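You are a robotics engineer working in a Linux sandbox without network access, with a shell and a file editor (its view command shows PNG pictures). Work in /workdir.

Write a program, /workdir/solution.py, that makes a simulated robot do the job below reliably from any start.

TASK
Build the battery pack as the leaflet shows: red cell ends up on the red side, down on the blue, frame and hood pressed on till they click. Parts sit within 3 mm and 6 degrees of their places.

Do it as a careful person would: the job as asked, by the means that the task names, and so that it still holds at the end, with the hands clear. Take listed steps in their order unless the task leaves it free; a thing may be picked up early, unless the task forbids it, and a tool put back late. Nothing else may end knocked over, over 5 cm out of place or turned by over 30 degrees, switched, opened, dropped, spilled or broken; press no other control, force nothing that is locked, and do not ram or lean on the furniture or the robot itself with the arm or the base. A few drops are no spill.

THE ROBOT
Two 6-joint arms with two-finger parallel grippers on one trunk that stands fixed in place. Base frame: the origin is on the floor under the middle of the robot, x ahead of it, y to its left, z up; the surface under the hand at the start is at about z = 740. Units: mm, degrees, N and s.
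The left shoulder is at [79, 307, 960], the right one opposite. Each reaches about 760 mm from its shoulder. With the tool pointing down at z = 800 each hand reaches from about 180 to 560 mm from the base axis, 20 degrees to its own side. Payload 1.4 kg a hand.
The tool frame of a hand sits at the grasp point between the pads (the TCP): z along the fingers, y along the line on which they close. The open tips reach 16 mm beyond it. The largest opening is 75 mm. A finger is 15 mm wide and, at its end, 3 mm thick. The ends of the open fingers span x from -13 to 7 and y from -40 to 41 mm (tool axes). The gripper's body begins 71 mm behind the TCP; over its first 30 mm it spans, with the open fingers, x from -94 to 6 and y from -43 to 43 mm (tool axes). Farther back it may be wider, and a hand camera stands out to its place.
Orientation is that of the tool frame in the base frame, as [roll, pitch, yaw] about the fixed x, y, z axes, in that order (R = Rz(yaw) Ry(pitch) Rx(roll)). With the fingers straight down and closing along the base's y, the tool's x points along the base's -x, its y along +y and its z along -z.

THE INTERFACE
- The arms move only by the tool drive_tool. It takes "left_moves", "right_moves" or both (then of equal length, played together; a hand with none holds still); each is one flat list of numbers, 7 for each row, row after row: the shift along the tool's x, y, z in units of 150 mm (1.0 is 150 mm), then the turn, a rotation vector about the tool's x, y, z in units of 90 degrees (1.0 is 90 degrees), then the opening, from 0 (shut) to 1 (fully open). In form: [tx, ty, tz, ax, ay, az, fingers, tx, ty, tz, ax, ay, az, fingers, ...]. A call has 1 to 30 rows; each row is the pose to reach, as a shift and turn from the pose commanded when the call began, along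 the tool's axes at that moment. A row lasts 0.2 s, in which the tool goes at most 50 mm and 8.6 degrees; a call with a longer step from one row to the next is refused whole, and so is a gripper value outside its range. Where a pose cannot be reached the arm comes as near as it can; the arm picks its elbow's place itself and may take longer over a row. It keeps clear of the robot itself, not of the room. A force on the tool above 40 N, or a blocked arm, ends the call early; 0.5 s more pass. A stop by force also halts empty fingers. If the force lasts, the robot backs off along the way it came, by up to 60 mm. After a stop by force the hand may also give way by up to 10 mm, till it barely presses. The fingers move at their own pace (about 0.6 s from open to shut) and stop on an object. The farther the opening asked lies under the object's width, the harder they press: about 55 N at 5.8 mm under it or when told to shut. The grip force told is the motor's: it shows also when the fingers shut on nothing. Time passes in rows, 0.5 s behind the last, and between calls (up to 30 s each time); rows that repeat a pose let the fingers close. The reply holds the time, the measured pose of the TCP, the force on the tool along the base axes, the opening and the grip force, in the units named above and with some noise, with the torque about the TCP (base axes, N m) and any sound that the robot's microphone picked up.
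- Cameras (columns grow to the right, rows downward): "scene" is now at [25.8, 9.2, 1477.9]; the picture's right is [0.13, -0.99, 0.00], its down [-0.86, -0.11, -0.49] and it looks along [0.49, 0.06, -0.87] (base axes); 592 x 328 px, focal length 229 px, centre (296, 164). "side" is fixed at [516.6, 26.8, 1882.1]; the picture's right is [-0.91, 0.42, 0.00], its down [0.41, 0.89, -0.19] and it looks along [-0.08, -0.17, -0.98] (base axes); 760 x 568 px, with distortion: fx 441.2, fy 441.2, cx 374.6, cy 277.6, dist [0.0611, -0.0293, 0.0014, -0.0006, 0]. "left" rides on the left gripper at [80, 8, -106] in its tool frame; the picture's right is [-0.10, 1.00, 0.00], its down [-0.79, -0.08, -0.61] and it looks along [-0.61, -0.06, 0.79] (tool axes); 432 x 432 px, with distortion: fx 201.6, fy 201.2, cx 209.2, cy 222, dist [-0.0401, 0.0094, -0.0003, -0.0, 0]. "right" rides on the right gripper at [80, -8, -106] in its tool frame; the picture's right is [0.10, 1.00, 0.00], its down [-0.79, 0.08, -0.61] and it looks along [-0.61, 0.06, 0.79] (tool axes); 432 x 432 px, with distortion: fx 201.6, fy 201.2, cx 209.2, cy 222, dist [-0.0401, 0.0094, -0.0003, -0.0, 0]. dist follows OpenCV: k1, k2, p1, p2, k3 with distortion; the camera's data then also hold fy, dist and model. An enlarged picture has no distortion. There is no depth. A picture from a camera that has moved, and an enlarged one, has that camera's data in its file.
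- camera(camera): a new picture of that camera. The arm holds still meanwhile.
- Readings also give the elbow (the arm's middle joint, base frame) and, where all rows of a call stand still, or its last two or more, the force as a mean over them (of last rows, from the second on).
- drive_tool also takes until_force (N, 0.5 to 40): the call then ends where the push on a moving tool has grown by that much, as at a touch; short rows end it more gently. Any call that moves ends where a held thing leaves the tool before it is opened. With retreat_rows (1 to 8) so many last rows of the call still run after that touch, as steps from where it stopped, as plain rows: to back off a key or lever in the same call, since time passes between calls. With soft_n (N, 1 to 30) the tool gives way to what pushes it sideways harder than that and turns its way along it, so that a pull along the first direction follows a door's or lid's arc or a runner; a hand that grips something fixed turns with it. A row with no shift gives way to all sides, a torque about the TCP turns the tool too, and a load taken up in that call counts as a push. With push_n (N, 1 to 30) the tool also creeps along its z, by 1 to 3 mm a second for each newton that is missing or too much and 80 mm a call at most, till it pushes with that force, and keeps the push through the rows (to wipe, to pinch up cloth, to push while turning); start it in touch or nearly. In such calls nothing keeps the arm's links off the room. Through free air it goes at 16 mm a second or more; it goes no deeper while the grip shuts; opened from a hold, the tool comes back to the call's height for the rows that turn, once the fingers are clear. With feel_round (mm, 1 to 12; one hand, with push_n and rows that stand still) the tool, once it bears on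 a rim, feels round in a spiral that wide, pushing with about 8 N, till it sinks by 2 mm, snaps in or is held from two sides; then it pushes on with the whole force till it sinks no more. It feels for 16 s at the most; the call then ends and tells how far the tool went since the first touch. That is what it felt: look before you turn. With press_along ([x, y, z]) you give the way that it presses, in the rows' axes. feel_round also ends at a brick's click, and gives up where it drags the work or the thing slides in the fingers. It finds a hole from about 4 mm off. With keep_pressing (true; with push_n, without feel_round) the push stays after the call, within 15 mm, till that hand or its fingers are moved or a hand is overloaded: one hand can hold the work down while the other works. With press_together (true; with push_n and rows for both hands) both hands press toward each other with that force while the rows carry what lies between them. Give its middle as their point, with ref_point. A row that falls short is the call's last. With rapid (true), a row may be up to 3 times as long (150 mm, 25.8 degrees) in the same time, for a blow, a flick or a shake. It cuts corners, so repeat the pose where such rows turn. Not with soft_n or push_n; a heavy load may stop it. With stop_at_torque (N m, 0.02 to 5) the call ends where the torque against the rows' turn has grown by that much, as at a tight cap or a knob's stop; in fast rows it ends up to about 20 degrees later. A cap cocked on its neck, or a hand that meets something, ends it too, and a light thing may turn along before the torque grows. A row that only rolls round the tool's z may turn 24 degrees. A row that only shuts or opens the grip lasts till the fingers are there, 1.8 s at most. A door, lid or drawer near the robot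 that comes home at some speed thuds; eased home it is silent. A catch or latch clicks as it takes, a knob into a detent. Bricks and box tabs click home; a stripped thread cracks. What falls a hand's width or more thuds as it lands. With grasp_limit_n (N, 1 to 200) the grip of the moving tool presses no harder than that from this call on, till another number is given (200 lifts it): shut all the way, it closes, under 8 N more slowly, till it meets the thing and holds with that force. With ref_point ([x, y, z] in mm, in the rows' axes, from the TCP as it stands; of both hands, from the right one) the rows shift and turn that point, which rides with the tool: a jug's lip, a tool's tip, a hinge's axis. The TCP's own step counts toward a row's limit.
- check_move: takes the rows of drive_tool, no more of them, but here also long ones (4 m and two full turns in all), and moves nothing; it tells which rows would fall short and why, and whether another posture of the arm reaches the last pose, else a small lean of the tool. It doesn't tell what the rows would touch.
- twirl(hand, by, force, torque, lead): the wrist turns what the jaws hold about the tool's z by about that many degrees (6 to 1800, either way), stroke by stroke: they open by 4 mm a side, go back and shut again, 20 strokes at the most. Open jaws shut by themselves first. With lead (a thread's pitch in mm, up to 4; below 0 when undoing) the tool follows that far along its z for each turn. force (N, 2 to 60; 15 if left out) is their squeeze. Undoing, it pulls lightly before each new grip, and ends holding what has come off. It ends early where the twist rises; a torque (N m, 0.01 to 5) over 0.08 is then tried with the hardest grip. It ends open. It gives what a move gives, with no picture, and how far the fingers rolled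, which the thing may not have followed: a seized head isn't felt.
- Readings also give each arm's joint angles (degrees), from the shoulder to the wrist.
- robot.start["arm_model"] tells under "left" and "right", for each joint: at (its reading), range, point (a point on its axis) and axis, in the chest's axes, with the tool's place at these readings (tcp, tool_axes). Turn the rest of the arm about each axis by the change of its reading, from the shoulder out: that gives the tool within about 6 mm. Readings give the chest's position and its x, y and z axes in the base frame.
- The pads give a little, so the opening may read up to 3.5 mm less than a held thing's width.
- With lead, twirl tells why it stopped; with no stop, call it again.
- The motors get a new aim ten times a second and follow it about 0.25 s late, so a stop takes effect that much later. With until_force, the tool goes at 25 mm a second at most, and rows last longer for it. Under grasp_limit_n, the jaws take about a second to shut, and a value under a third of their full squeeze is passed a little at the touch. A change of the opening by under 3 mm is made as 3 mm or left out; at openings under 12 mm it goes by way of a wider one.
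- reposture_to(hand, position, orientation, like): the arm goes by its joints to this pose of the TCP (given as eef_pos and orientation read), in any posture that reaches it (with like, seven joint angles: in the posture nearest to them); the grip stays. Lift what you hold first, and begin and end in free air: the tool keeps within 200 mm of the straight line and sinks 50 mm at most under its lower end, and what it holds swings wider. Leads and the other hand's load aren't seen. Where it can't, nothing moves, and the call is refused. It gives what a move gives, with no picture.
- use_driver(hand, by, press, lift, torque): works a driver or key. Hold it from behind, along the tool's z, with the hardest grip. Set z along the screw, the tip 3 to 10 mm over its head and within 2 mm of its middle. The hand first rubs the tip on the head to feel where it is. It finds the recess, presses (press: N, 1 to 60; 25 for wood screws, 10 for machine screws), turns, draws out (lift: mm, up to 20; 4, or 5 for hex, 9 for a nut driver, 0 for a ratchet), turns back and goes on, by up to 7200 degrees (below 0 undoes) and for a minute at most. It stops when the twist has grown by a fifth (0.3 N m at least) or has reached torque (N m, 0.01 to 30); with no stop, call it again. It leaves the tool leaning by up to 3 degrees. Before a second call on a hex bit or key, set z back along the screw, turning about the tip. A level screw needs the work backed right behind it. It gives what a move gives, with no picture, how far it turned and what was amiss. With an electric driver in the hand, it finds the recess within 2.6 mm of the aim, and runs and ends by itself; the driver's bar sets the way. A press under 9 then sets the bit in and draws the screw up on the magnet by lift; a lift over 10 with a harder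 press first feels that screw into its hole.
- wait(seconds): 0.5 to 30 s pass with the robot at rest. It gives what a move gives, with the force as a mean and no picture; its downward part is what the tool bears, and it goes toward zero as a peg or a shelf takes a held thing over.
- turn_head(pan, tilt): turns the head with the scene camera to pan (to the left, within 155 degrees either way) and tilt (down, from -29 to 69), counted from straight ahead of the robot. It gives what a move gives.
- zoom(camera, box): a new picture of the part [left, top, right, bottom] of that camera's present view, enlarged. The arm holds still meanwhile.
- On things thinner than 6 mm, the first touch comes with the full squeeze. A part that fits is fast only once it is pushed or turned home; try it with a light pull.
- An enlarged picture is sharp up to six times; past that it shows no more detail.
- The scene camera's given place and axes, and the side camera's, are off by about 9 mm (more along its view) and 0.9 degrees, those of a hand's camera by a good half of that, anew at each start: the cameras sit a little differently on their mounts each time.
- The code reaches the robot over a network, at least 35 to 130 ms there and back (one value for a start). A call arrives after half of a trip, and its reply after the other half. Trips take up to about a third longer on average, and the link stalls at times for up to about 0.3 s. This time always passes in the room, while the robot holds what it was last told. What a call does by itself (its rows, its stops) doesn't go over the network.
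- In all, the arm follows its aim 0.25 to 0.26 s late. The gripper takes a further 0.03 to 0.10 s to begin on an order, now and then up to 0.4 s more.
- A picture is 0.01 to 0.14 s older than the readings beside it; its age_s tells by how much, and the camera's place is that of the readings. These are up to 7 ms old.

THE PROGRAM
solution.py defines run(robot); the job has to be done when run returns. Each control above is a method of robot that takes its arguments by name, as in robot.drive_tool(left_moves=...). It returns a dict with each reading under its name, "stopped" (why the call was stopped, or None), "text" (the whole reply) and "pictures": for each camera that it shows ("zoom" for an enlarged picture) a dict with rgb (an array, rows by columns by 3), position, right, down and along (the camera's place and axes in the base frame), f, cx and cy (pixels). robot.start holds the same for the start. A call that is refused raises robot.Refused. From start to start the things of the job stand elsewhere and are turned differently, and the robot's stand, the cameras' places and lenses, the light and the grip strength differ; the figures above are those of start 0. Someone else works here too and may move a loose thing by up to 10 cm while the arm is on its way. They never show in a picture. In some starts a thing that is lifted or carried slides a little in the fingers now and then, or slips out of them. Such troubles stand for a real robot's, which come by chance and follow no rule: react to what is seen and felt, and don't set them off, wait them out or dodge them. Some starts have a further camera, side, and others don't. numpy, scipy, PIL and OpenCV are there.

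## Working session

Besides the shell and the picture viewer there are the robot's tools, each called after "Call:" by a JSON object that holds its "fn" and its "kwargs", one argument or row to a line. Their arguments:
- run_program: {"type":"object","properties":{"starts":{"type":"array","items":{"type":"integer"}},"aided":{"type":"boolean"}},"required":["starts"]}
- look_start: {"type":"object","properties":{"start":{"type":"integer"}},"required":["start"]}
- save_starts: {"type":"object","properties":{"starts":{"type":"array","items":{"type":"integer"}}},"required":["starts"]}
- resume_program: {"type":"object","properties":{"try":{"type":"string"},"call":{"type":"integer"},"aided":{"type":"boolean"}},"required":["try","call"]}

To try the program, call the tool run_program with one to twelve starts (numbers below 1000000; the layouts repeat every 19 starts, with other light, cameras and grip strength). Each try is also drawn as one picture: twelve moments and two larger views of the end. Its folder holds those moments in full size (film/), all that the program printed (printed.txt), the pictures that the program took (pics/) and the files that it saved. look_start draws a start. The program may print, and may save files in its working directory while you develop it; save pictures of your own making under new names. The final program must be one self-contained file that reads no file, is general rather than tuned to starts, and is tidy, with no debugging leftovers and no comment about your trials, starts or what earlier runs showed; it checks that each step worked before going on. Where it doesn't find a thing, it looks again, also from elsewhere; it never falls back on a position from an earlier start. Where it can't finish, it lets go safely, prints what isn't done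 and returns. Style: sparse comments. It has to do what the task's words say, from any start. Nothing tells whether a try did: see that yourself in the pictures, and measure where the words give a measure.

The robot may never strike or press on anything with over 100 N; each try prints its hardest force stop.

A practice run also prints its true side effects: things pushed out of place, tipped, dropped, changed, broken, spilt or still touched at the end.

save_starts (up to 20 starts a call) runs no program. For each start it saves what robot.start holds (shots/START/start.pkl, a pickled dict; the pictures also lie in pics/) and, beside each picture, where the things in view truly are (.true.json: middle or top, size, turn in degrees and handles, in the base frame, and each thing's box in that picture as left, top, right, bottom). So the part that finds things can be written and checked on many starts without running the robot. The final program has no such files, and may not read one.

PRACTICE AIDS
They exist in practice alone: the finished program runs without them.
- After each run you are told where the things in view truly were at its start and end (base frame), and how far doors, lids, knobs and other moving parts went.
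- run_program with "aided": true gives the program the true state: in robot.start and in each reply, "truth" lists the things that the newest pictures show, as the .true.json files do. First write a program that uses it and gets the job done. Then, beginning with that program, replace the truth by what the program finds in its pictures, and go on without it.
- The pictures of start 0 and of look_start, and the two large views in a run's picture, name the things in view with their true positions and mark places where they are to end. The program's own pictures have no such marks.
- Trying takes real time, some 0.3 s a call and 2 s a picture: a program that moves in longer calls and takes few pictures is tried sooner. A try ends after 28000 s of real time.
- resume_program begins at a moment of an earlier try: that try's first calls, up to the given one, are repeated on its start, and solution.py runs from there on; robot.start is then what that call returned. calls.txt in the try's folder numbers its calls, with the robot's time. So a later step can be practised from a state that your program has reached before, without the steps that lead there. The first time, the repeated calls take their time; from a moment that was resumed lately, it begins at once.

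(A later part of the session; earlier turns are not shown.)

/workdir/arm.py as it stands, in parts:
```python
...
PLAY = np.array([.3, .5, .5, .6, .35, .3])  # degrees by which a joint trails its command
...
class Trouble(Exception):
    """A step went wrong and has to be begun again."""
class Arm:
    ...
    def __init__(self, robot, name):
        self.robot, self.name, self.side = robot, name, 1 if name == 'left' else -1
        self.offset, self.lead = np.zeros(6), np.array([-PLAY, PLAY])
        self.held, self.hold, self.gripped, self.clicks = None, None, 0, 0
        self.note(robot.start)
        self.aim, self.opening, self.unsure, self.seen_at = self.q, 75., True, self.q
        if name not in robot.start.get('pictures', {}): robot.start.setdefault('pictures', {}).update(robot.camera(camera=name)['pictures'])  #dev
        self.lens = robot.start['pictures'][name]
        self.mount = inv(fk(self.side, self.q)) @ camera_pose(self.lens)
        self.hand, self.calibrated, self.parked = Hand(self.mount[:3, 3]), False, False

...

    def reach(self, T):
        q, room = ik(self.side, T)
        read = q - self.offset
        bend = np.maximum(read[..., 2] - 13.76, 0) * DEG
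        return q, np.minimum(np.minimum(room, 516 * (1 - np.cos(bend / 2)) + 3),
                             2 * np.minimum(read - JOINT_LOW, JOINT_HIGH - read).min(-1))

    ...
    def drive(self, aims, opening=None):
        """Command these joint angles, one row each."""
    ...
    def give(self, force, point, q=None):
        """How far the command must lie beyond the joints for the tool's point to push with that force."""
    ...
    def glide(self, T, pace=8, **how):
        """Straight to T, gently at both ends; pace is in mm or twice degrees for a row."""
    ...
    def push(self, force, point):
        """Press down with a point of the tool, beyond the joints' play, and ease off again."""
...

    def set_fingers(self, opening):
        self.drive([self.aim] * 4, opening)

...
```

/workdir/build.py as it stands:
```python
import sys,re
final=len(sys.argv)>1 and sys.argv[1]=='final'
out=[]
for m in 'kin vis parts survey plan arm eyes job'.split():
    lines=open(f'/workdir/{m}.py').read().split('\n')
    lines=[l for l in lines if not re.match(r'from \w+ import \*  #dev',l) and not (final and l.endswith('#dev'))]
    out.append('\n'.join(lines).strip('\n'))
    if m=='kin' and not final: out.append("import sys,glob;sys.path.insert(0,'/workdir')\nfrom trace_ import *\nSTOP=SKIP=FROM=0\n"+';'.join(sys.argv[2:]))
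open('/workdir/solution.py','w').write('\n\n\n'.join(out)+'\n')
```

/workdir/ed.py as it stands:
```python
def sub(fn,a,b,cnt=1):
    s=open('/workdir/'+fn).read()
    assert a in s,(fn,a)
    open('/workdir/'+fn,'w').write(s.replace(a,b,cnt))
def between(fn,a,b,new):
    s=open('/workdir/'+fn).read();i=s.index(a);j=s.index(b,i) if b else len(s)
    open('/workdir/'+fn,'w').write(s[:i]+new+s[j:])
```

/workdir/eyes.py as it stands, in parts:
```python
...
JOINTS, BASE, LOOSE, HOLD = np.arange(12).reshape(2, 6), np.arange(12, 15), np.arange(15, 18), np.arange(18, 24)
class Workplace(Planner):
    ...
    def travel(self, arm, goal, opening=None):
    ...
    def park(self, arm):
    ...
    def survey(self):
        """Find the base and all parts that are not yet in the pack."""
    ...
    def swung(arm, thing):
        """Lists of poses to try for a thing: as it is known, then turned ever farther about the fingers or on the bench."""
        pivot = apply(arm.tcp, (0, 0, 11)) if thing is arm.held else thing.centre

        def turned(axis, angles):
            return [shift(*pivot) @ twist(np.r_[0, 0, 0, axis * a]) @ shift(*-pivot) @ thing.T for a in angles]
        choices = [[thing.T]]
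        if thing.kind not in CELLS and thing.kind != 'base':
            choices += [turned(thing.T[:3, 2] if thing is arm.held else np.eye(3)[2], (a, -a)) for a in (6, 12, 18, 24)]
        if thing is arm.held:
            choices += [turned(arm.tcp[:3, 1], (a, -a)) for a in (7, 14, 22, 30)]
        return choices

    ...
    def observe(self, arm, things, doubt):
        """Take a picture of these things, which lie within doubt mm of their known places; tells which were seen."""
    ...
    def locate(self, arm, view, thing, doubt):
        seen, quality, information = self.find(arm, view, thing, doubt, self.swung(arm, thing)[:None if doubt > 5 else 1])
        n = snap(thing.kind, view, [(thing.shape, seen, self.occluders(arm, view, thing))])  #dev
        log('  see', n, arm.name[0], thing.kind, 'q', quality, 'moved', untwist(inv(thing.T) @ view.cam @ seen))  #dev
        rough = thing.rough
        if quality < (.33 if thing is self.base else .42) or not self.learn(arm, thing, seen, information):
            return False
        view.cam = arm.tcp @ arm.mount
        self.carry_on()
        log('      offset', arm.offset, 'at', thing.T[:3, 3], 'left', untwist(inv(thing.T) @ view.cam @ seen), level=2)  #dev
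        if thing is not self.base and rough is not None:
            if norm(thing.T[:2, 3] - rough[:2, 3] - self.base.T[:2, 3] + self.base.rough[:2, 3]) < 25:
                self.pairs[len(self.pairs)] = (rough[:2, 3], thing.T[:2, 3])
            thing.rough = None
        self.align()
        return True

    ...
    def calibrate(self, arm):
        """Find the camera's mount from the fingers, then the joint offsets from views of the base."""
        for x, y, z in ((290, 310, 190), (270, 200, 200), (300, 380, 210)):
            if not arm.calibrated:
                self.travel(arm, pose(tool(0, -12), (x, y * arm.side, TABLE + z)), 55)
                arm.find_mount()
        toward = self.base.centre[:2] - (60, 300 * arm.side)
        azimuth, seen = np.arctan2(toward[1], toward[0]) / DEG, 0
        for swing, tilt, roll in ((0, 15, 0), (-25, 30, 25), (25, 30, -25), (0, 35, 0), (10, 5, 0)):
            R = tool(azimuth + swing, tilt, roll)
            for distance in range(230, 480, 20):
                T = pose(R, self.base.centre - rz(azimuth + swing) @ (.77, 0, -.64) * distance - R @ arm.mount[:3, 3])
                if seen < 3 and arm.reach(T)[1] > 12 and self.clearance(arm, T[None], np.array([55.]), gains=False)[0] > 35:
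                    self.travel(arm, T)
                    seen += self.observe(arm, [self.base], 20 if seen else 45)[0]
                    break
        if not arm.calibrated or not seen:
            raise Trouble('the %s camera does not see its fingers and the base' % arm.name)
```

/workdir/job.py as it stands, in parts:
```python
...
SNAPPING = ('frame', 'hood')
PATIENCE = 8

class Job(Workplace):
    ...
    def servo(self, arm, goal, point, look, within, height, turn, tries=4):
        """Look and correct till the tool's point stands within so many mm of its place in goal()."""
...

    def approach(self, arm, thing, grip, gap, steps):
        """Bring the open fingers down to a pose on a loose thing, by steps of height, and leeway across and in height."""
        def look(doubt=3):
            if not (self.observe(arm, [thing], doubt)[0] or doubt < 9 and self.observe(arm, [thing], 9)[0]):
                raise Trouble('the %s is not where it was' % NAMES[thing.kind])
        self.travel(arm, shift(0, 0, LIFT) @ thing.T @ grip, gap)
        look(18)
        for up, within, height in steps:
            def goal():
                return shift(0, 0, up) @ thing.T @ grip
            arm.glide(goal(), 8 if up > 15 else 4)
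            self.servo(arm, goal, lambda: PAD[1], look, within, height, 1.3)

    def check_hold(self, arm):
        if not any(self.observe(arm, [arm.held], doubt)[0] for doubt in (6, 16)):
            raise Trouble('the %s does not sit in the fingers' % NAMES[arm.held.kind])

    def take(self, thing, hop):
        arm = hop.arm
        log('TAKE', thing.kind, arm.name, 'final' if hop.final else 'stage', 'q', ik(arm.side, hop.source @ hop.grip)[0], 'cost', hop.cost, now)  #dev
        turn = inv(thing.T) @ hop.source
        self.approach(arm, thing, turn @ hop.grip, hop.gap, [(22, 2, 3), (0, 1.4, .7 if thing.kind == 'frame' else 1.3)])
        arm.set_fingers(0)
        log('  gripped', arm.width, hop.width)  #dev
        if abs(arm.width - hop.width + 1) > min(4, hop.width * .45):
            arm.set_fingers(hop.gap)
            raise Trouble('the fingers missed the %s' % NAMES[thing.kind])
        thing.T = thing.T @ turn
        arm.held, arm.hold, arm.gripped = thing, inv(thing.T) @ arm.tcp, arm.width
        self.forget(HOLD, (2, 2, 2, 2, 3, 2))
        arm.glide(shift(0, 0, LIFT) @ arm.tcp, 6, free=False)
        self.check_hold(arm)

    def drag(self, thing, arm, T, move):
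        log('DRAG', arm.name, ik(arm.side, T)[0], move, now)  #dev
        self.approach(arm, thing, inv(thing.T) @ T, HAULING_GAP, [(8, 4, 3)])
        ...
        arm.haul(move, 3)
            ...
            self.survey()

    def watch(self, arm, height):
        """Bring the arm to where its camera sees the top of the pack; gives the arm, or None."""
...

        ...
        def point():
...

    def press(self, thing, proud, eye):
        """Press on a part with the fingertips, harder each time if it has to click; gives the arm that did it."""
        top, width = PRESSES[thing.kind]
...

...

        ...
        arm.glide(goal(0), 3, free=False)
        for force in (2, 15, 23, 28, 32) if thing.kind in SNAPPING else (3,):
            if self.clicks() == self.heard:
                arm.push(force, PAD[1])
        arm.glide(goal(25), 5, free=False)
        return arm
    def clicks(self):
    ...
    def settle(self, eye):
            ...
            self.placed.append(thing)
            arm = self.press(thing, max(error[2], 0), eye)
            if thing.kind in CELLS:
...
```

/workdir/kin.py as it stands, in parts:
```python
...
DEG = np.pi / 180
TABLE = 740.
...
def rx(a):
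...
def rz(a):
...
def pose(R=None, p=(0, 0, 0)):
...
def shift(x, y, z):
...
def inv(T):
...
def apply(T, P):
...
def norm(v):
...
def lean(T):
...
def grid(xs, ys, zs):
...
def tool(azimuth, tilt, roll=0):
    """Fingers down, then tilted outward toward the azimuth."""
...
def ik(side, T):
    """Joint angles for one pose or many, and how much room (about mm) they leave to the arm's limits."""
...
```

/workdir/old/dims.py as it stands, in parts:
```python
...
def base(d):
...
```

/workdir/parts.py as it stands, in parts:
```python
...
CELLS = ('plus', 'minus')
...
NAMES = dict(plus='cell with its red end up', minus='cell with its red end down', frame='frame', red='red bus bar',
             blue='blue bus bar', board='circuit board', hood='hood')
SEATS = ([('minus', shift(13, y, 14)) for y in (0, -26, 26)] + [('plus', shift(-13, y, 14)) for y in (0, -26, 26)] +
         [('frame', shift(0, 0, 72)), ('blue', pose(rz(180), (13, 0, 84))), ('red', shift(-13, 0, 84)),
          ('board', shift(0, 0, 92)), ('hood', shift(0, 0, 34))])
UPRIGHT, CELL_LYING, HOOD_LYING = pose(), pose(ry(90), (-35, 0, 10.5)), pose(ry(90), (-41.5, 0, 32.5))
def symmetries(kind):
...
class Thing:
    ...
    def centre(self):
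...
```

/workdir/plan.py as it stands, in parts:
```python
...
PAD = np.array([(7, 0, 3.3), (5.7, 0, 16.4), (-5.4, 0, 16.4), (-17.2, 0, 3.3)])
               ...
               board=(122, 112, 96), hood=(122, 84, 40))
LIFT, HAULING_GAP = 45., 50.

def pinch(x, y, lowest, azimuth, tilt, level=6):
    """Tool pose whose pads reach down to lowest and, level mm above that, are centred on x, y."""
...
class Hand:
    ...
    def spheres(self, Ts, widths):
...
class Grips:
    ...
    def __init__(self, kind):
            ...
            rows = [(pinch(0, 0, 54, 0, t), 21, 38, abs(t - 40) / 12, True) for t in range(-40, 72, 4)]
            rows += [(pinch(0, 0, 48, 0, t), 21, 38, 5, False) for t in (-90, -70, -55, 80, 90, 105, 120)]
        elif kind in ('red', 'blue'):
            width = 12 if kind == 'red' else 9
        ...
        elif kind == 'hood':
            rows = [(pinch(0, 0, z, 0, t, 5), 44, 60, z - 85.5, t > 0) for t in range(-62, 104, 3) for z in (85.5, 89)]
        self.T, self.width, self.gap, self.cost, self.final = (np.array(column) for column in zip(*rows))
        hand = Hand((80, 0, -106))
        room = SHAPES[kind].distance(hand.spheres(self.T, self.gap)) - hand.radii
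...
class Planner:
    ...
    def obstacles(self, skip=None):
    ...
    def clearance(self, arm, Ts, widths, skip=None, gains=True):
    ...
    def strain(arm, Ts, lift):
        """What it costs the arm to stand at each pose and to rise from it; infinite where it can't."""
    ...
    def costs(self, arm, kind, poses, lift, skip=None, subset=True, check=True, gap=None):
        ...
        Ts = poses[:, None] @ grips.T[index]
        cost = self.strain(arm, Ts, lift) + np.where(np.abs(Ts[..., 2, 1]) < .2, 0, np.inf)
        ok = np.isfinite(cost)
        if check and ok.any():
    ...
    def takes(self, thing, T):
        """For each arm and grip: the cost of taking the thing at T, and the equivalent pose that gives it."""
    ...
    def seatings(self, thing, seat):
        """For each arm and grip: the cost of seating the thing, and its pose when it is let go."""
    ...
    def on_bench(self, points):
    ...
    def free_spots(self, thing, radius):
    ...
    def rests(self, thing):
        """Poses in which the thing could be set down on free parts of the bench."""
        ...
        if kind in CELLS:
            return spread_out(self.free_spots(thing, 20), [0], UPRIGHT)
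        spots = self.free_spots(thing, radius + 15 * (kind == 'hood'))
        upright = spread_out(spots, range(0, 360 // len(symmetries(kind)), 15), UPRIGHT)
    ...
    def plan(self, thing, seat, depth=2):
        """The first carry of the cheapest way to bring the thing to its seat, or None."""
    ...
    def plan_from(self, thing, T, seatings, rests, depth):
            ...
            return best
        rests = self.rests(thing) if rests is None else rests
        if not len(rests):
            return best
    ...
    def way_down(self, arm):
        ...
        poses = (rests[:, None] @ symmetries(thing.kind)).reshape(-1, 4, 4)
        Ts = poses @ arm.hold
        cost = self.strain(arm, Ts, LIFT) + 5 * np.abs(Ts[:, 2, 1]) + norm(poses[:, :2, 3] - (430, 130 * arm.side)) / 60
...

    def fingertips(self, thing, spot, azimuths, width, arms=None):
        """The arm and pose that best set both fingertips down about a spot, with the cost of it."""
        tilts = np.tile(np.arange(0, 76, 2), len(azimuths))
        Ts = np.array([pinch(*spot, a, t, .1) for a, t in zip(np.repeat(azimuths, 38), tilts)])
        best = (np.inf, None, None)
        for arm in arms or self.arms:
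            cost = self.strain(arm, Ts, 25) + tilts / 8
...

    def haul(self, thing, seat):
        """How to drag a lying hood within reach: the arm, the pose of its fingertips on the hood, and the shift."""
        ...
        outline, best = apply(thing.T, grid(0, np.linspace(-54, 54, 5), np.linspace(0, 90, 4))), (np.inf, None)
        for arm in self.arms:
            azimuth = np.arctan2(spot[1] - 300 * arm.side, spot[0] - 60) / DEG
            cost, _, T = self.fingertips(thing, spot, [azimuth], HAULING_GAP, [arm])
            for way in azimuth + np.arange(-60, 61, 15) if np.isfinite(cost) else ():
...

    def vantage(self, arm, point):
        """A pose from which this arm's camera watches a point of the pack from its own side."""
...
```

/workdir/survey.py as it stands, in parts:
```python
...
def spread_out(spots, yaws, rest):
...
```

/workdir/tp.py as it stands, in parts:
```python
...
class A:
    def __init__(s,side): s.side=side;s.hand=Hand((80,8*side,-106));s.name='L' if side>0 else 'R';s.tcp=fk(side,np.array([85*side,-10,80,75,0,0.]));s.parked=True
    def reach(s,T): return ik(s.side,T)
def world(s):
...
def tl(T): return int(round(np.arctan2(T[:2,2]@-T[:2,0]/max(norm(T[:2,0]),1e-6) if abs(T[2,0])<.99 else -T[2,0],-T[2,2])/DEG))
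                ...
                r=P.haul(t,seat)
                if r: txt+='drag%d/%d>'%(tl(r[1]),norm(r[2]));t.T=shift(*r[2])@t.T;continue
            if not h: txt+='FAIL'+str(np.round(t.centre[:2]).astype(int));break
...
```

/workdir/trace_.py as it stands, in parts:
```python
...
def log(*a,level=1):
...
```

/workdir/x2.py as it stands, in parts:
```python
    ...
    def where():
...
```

```bash
cd /workdir
cat > /tmp/e.py <<'EOF'
from ed import *
between('plan.py',"    def haul(self, thing, seat):","    def vantage(self",'''    def bearing(self, arm, thing, azimuth):
        """A pose of the open hand, rolled so that one pad bears on top of the hood and the other finger hangs beside it."""
        top = np.r_[apply(thing.T, (0, 0, 42))[:2], apply(thing.T, thing.shape.boxes[0])[:, 2].max()]
        Ts, pads, cost = [], [], []
        for swing, roll, aside in grid((-20, 0, 20), (-55, -45, 45, 55), (0, 8, 16, 24, 32)):
            for tilt in range(40, 73, 4):
                R, pad = tool(azimuth + swing, tilt, roll), PAD[1] + (0, 37.5 * np.sign(roll), 0)
                Ts.append(pose(R, top + rz(azimuth + swing) @ (6, -aside * np.sign(roll), 0) - R @ pad))
                pads.append(pad)
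                cost.append(aside / 5 + abs(swing) / 20 + abs(tilt - 52) / 15)
        Ts, pads, widths = np.array(Ts), np.array(pads), np.full(len(Ts), 75.)
        gaps = thing.shape.distance(apply(inv(thing.T), arm.hand.spheres(Ts, widths))) - arm.hand.radii
        room = np.minimum(np.where(np.outer(pads[:, 1], arm.hand.sides) > 0, 99, gaps).min(1) - 6,
                          self.clearance(arm, Ts, widths, thing) - 3)
        cost = cost + self.strain(arm, Ts, LIFT) + np.where(room > 0, 20 / (np.clip(room, 0, 20) + 2), np.inf)
        return cost.min(), Ts[cost.argmin()], pads[cost.argmin()]

    def haul(self, thing, seat):
        """How to drag the hood within reach: the arm, its pose, the pad that bears, and the shift; or None."""
        put, best = self.seatings(thing, seat)[0], (np.inf, None)
        outline = apply(thing.T, grid((-25, 25), np.linspace(-50, 50, 5), np.linspace(0, 90, 4)))
        outline[:, 2] = TABLE + 20
        for arm in self.arms:
            azimuth = arm.azimuth(thing.centre)
            cost, T, pad = self.bearing(arm, thing, azimuth)
            least = min(self.room(outline[None], 0, 1, thing)[0] - 1, 18)
            for way in azimuth + np.arange(-75, 76, 15) if np.isfinite(cost) else ():
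                for distance in range(20, 281, 20):
                    move = rz(way) @ (-distance, 0, 0)
                    end = shift(*move) @ T
                    if (self.room(outline[None] + move, 0, 1, thing)[0] < least or arm.reach(end)[1] < 6 or
                            self.clearance(arm, end[None], np.array([75.]), thing)[0] < 2 or
                            not self.on_bench(outline + move)):
                        break
                    if distance % 40 == 0:
                        take = self.takes(thing, shift(*move * .85) @ thing.T)[0]
                        total = min((take + put).min(), take.min() + put.min() + 14, 90) + cost + abs(way - azimuth) / 15
                        total += distance / 100 if np.isfinite(take).any() else -distance / 20
                        best = min(best, (total, (arm, T, pad, move)), key=lambda c: c[0])
        return best[1]

    def overlook(self, arm, point, swing=0, tilt=15, roll=0):
        """A pose from which the arm's camera looks down at a point from the robot's side, or None."""
        azimuth = arm.azimuth(point) + swing
        R = tool(azimuth, tilt, roll)
        for distance in range(230, 480, 20):
            T = pose(R, point - rz(azimuth) @ (.77, 0, -.64) * distance - R @ arm.mount[:3, 3])
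            if arm.reach(T)[1] > 12 and self.clearance(arm, T[None], np.array([75.]), gains=False)[0] > 35:
                return T
        return None

''')
sub('plan.py',"LIFT, HAULING_GAP = 45., 50.","LIFT = 45.")
sub('plan.py',"np.tile(np.arange(0, 76, 2), len(azimuths))","np.tile(np.arange(0, 72, 2), len(azimuths))")
sub('plan.py',"np.repeat(azimuths, 38)","np.repeat(azimuths, 36)")
sub('plan.py',"def fingertips(self, thing, spot, azimuths, width, arms=None):","def fingertips(self, thing, spot, azimuths, width):")
sub('plan.py',"for arm in arms or self.arms:","for arm in self.arms:")
sub('plan.py',"""            rows += [(pinch(0, 0, 48, 0, t), 21, 38, 5, False) for t in (-90, -70, -55, 80, 90, 105, 120)]
""","""            lying = inv(CELL_LYING)
            rows += [(lying @ pinch(x, 0, 3.5, a, t, 7), 21, 38, 4, False) for x in (0, 22) for a in (0, 180) for t in tilts[::2]]
            rows += [(lying @ pinch(0, 0, 4, 90, 20, 6.5), 70, 75, 9, False)]
""")
sub('plan.py',"""            rows = [(pinch(0, 0, z, 0, t, 5), 44, 60, z - 85.5, t > 0) for t in range(-62, 104, 3) for z in (85.5, 89)]
""","""            rows = [(pinch(0, 0, z, 0, t, 5), 44, 60, z - 85.5, t > 0) for t in range(-62, 104, 3) for z in (85.5, 89)]
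            rows += [(pinch(0, 0, 86, 90, t, 5), 10.6, 28, 6, False) for t in range(-60, 104, 8)]
""")
sub('plan.py',"""        cost = self.strain(arm, Ts, lift) + np.where(np.abs(Ts[..., 2, 1]) < .2, 0, np.inf)
""","""        level = np.abs(Ts[..., 2, 1]) < .2
        cost = np.full(level.shape, np.inf)
        cost[level] = self.strain(arm, Ts[level], lift) + 10 * np.abs(Ts[level][:, 2, 1])
""")
sub('plan.py',"""            return spread_out(self.free_spots(thing, 20), [0], UPRIGHT)
""","""            upright = spread_out(self.free_spots(thing, 20), [0], UPRIGHT)
            lying = spread_out(self.free_spots(thing, 38)[:30], range(0, 360, 30), CELL_LYING)
            return np.r_[upright, lying] if lean(thing.T) > 30 else upright
""")
between('plan.py',"        rests = self.rests(thing)\n        if thing.kind in CELLS:","        Ts = poses @ arm.hold","""        poses = (self.rests(thing)[:, None] @ symmetries(thing.kind)).reshape(-1, 4, 4)
""")
between('arm.py',"    def haul(self","    def set_fingers",'''    def haul(self, point, move, force):
        """Bear on something with a point of the tool and draw it across."""
        t = np.linspace(0, 1, 6 + int(norm(move) / 7))
        qs = ik(self.side, np.array([shift(*move * k) @ self.tcp for k in t * t * (3 - 2 * t)]))[0]
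        down, drawing = np.array([0, 0, -force]), .4 * force * move / norm(move)
        play = np.where(np.gradient(qs, axis=0) > 0, self.lead[1], self.lead[0])
        aims = [qs[0] + self.give(down * k, point) for k in (.3, .6, 1, 1)]
        aims += [q + lead + self.give(down + drawing, point, q) for q, lead in zip(qs, play)]
        aims += [qs[-1] + self.give(down * k, point, qs[-1]) for k in (1, .6, .3, 0)]
        self.drive(np.array(aims) - self.offset)

''')
sub('arm.py',"    def reach(self, T):",'''    def azimuth(self, point):
        return np.arctan2(point[1] - 300 * self.side, point[0] - 60) / DEG

    def reach(self, T):''')
sub('arm.py',"self.offset, self.lead = np.zeros(6), np.array([-PLAY, PLAY])","self.offset, self.trusted, self.lead = np.zeros(6), np.zeros(6), np.array([-PLAY, PLAY])")
between('eyes.py',"        toward = self.base.centre[:2]","        if not arm.calibrated or not seen",'''        seen = 0
        for how in ((0, 15, 0), (-25, 30, 25), (25, 30, -25), (0, 35, 0), (10, 5, 0)):
            T = self.overlook(arm, self.base.centre, *how)
            if seen < 3 and T is not None:
                self.travel(arm, T)
                seen += self.observe(arm, [self.base], 20 if seen else 45)[0]
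''')
sub('eyes.py',"""        if thing is not self.base and rough is not None:
""","""        if thing is self.base and quality > .55:
            arm.trusted = arm.offset
        if thing is not self.base and rough is not None:
""")
sub('eyes.py',"""        for arm in self.arms:
            self.park(arm)
        kinds, best""","""        for arm, joints in zip(self.arms, JOINTS):
            self.park(arm)
            self.doubt[joints, joints] += (arm.offset - arm.trusted) ** 2
            arm.offset = arm.trusted
        kinds, best""")
sub('eyes.py',"if thing.kind not in CELLS and thing.kind != 'base':","if thing.kind != 'base' and (thing.kind not in CELLS or thing is not arm.held and lean(thing.T) > 30):")
between('job.py',"    def drag(self","    def watch(self",'''    def drag(self, thing, arm, T, pad, move):
        log('DRAG', arm.name, ik(arm.side, T)[0], move, now)  #dev
        T, lookout = inv(thing.T) @ T, self.overlook(arm, thing.centre)
        if lookout is not None:
            self.travel(arm, lookout)
            if not self.observe(arm, [thing], 18)[0]:
                raise Trouble('the %s is not where it was' % NAMES[thing.kind])
        self.travel(arm, shift(0, 0, LIFT) @ thing.T @ T, 75)
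        arm.glide(shift(0, 0, 10) @ thing.T @ T, 6)
        arm.glide(thing.T @ T, 3, free=False)
        arm.haul(pad, move, 5)
        arm.glide(shift(0, 0, LIFT + 20) @ arm.tcp, 5, free=False)
        thing.T = shift(*move * .9) @ thing.T
        self.survey()

''')
between('job.py',"    def approach(self","    def check_hold","")
sub('job.py',"""        turn = inv(thing.T) @ hop.source
        self.approach(arm, thing, turn @ hop.grip, hop.gap, [(22, 2, 3), (0, 1.4, .7 if thing.kind == 'frame' else 1.3)])
""","""        turn = inv(thing.T) @ hop.source

        def goal(up):
            return shift(0, 0, up) @ thing.T @ turn @ hop.grip

        def look(doubt=3):
            if not (self.observe(arm, [thing], doubt)[0] or doubt < 9 and self.observe(arm, [thing], 9)[0]):
                raise Trouble('the %s is not where it was' % NAMES[thing.kind])
        self.travel(arm, goal(LIFT), hop.gap)
        look(18)
        arm.glide(goal(22))
        self.servo(arm, lambda: goal(22), lambda: PAD[1], look, 2 if hop.width < 60 else 1, 3, 1.5)
        arm.glide(goal(0), 4)
        self.servo(arm, lambda: goal(0), lambda: PAD[1], look, 1.4, .7 if thing.kind == 'frame' else 1.3, 1.2)
""")
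sub('job.py',"""        for force in (2, 15, 23, 28, 32) if thing.kind in SNAPPING else (3,):
            if self.clicks() == self.heard:
                arm.push(force, PAD[1])
""","""        for force in forces:
            if self.clicks() == self.heard:
                try:
                    arm.push(force, PAD[1])
                except Trouble:
                    break
""")
sub('job.py',"def press(self, thing, proud, eye):","def press(self, thing, proud, forces, eye):")
sub('job.py',"arm = self.press(thing, max(error[2], 0), eye)","""forces = (3,) if thing.kind not in SNAPPING else (2, 16, 24, 29) if attempt == 0 else (2, 26, 31, 35)
            arm = self.press(thing, max(error[2], 0), forces, eye)""")
sub('job.py','"""Press on a part with the fingertips, harder each time if it has to click; gives the arm that did it."""','"""Press on a part with the fingertips, with these forces in turn till it clicks; gives the arm that did it."""')
sub('job.py',"PATIENCE = 8","PATIENCE = 14")
sub('tp.py',"txt+='drag%d/%d>'%(tl(r[1]),norm(r[2]));t.T=shift(*r[2])@t.T","txt+='drag%d/%d>'%(lean(r[1]@pose(rx(180))),norm(r[3]));t.T=shift(*r[3]*.88)@t.T")
sub('tp.py',"    def reach(s,T)","    def azimuth(s,p): return np.arctan2(p[1]-300*s.side,p[0]-60)/DEG\n    def reach(s,T)")
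EOF
python3 /tmp/e.py; (timeout 550 python3 tp.py 0 4 6 7 10 12 14 16 18 11| sed 's/ mi:.* fr:/ fr:/') & cat > tc.py <<'EOF'
from tp import *
rng=np.random.default_rng(int(sys.argv[1]))
for k in range(int(sys.argv[2])):
    s=rng.integers(19);P=world(s);t=[t for t in P.loose if t.kind=='minus'][0]
    while True:
        x,y=rng.uniform(250,720),rng.uniform(-300,560);a=rng.uniform(0,360);T=pose(rz(a),(x,y,740))@CELL_LYING
        if P.room(apply(T,[[(0,0,z) for z in (0,35,70)]]),10,1,t)[0]>0.4: break
    t.T=T;txt='';t0=time.time()
    for j in range(4):
        h=P.plan(t,SEATS[0][1])
        if not h: txt+='FAIL';break
        txt+=f'{h.arm.name}{tl(h.source@h.grip)}w{h.width:.0f}({h.cost:.0f})';t.T=h.target
        if h.final: break
        txt+='>' if lean(t.T)<10 else '~'
    print(s,int(x),int(y),int(a),'r',int(np.hypot(x-60,abs(y)-300)),'room %.0f'%min(o.shape.distance(apply(inv(o.T),apply(T,[(0,0,z) for z in (0,35,70)]))).min()-10.5 for o,_ in P.obstacles(t)),txt,'%.0fs'%(time.time()-t0),flush=True)
EOF
timeout 500 python3 tc.py 1 30; wait
```

```text
8 696 -176 341 r 648 room 30 R43w21(28)~L-22w21(7) 0s
9 396 64 297 r 411 room 18 R-26w21(20)>L48w21(4) 1s
4 508 -276 271 r 448 room 128 R-22w21(6) 0s
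7 392 90 48 r 393 room 53 L-22w21(9) 0s
7 345 -74 270 r 363 room 75 R-38w21(8) 0s
7 381 117 353 r 370 room 69 L20w21(20)~R-22w21(6) 1s
14 325 534 185 r 353 room 7 L12w21(21)~L-38w21(6) 0s
18 304 236 279 r 252 room 79 L-22w21(6) 0s
6 650 209 93 r 597 room 20 FAIL 0s
11 644 138 183 r 606 room 33 L36w21(25)~R-26w21(5) 0s
18 319 404 245 r 279 room 40 L-38w21(7) 0s
14 619 -135 288 r 583 room 33 R40w70(25)~L-22w21(6) 0s
6 288 435 310 r 265 room 58 L12w21(21)~L-22w21(6) 1s
3 253 255 259 r 198 room 228 L-22w21(8) 0s
7 382 -114 230 r 371 room 27 R4w21(20)~R-22w21(6) 1s
15 628 528 54 r 612 room 13 L44w21(29)~L-22w21(6) 0s
0 261 279 330 r 202 room 132 L-22w21(5) 0s
9 638 461 237 r 600 room 88 L44w21(23)>L40w21(3) 1s
5 279 409 59 r 245 room 146 L-22w21(6) 0s
4 426 -27 248 r 456 room 31 R4w21(21)~R-22w21(6) 1s
14 436 -294 94 r 376 room 73 R-30w21(19)>L44w21(3) 1s
3 428 323 235 r 369 room 63 L-22w21(12) 0s
3 657 243 291 r 600 room 63 L43w21(31)~R-26w21(6) 0s
8 410 167 70 r 374 room 59 R44w21(21)~L-22w21(7) 1s
14 364 -79 26 r 376 room 48 R20w21(20)~L-26w21(6) 1s
18 310 23 151 r 373 room 20 L4w21(21)~L-22w21(6) 1s
9 591 13 161 r 603 room 41 L44w21(21)>L44w21(3) 1s
12 422 -205 73 r 374 room 10 R-22w21(10) 0s
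7 397 -30 207 r 431 room 18 L-22w21(7) 0s
5 706 366 284 r 650 room 41 FAIL 0s
0 4s fr:R36(4) bl:R40(4) re:R40(4) bo:R8>R42(4) ho:drag51/200>R-5(4)
4 3s fr:L44(3) bl:R52(10) re:R44>L44(4) bo:L28>L46(4) ho:drag68/280>R-5(5)
6 3s fr:R48(5) bl:R52(7) re:L44(4) bo:R50(16) ho:drag56/280>R4(5)
7 3s fr:R40(4) bl:R48(4) re:R4>L48(3) bo:R46(6) ho:drag60/280>R10(14)
10 2s fr:R48(6) bl:R52(13) re:R52(6) bo:R50(12) ho:drag52/119>R-17(5)
12 4s fr:R40(4) bl:R44(4) re:R20>R40(4) bo:R4>R44(3) ho:drag40/239>R-2(4)
14 4s fr:L48(3) bl:L4>L44(3) re:R8>L44(3) bo:L34(9) ho:drag56/120>R46>L-23(3)
16 4s fr:R44(3) bl:R4>R40(4) re:R40(11) bo:L10>R44(3) ho:drag51/200>R-14(4)
18 4s fr:L40(3) bl:L8>L48(4) re:R52(8) bo:L12>L46(4) ho:drag43/239>R-14(5)
11 3s fr:R40(4) bl:R8>R44(3) re:FAIL[ 779 -210] bo:R16>R44(4) ho:R-17(4)
```

```bash
cd /workdir && python3 build.py dev; cat > sm.py <<'EOF'
"""sm.py RUN : one line per start"""
import sys,glob,re
for d in sorted(glob.glob('/workdir/runs/%s_*'%sys.argv[1]),key=lambda d:int(d.split('start')[1])):
    L=open(d+'/log.txt').read().split('\n');out=[];cur=''
    for l in L:
        if l.startswith('TAKE'): w=l.split();out.append(w[1][:2]+w[2][0].upper()+('' if w[3]=='final' else '>'))
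        elif l.startswith('DRAG'): out.append('drag')
        elif l.startswith('PRESS'): out[-1]+='P'
        elif l.startswith('  sunk'): out[-1]+='.'
        elif l.startswith('  SLIP'): out[-1]+='~'
        elif l.startswith('  GATE'): out[-1]+='g'
        elif l.startswith('TROUBLE'):
            t='DROP' if 'left the tool' in l else 'BLOCK' if 'blocked' in l else 'FORCE' if 'stopped' in l else re.sub(r'the |\[.*','',l[8:]).strip()
            t='[%s]'%t
            if out and out[-1].startswith(t): out[-1]+='+'
            else: out.append(t)
        elif l.startswith('END'): out.append(l)
    print(d.split('start')[1]+':',' '.join(out))
EOF
python3 sm.py 022
```

```text
1: miL [DROP] miL [DROP] miL. [no grip reaches cell with its red end down]+++++++ END 10 [220.6] 212.62
2: miR. miR~.. miL. plR. plL. plL. frR.P blR. reR. boR> boR. hoR.P END 0 [844.0] 554.43
3: miR.. miR. miR. plR. plR. plR. frR.P [BLOCK] blR. reR. boR. hoR.P END 0 [803.7] 559.19
4: miL. miL. miL.~ plL. plL. plL. frL.P blR. reR> reL. boR> boL. drag hoR [hood is not where it was] drag [hood is not where it was] dragg [hood is not where it was] dragg [hood is not where it was] dragg [hood is not where it was] dragg [hood is not where it was] dragg [hood is not where it was] END 1 [990.6] 616.41
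```

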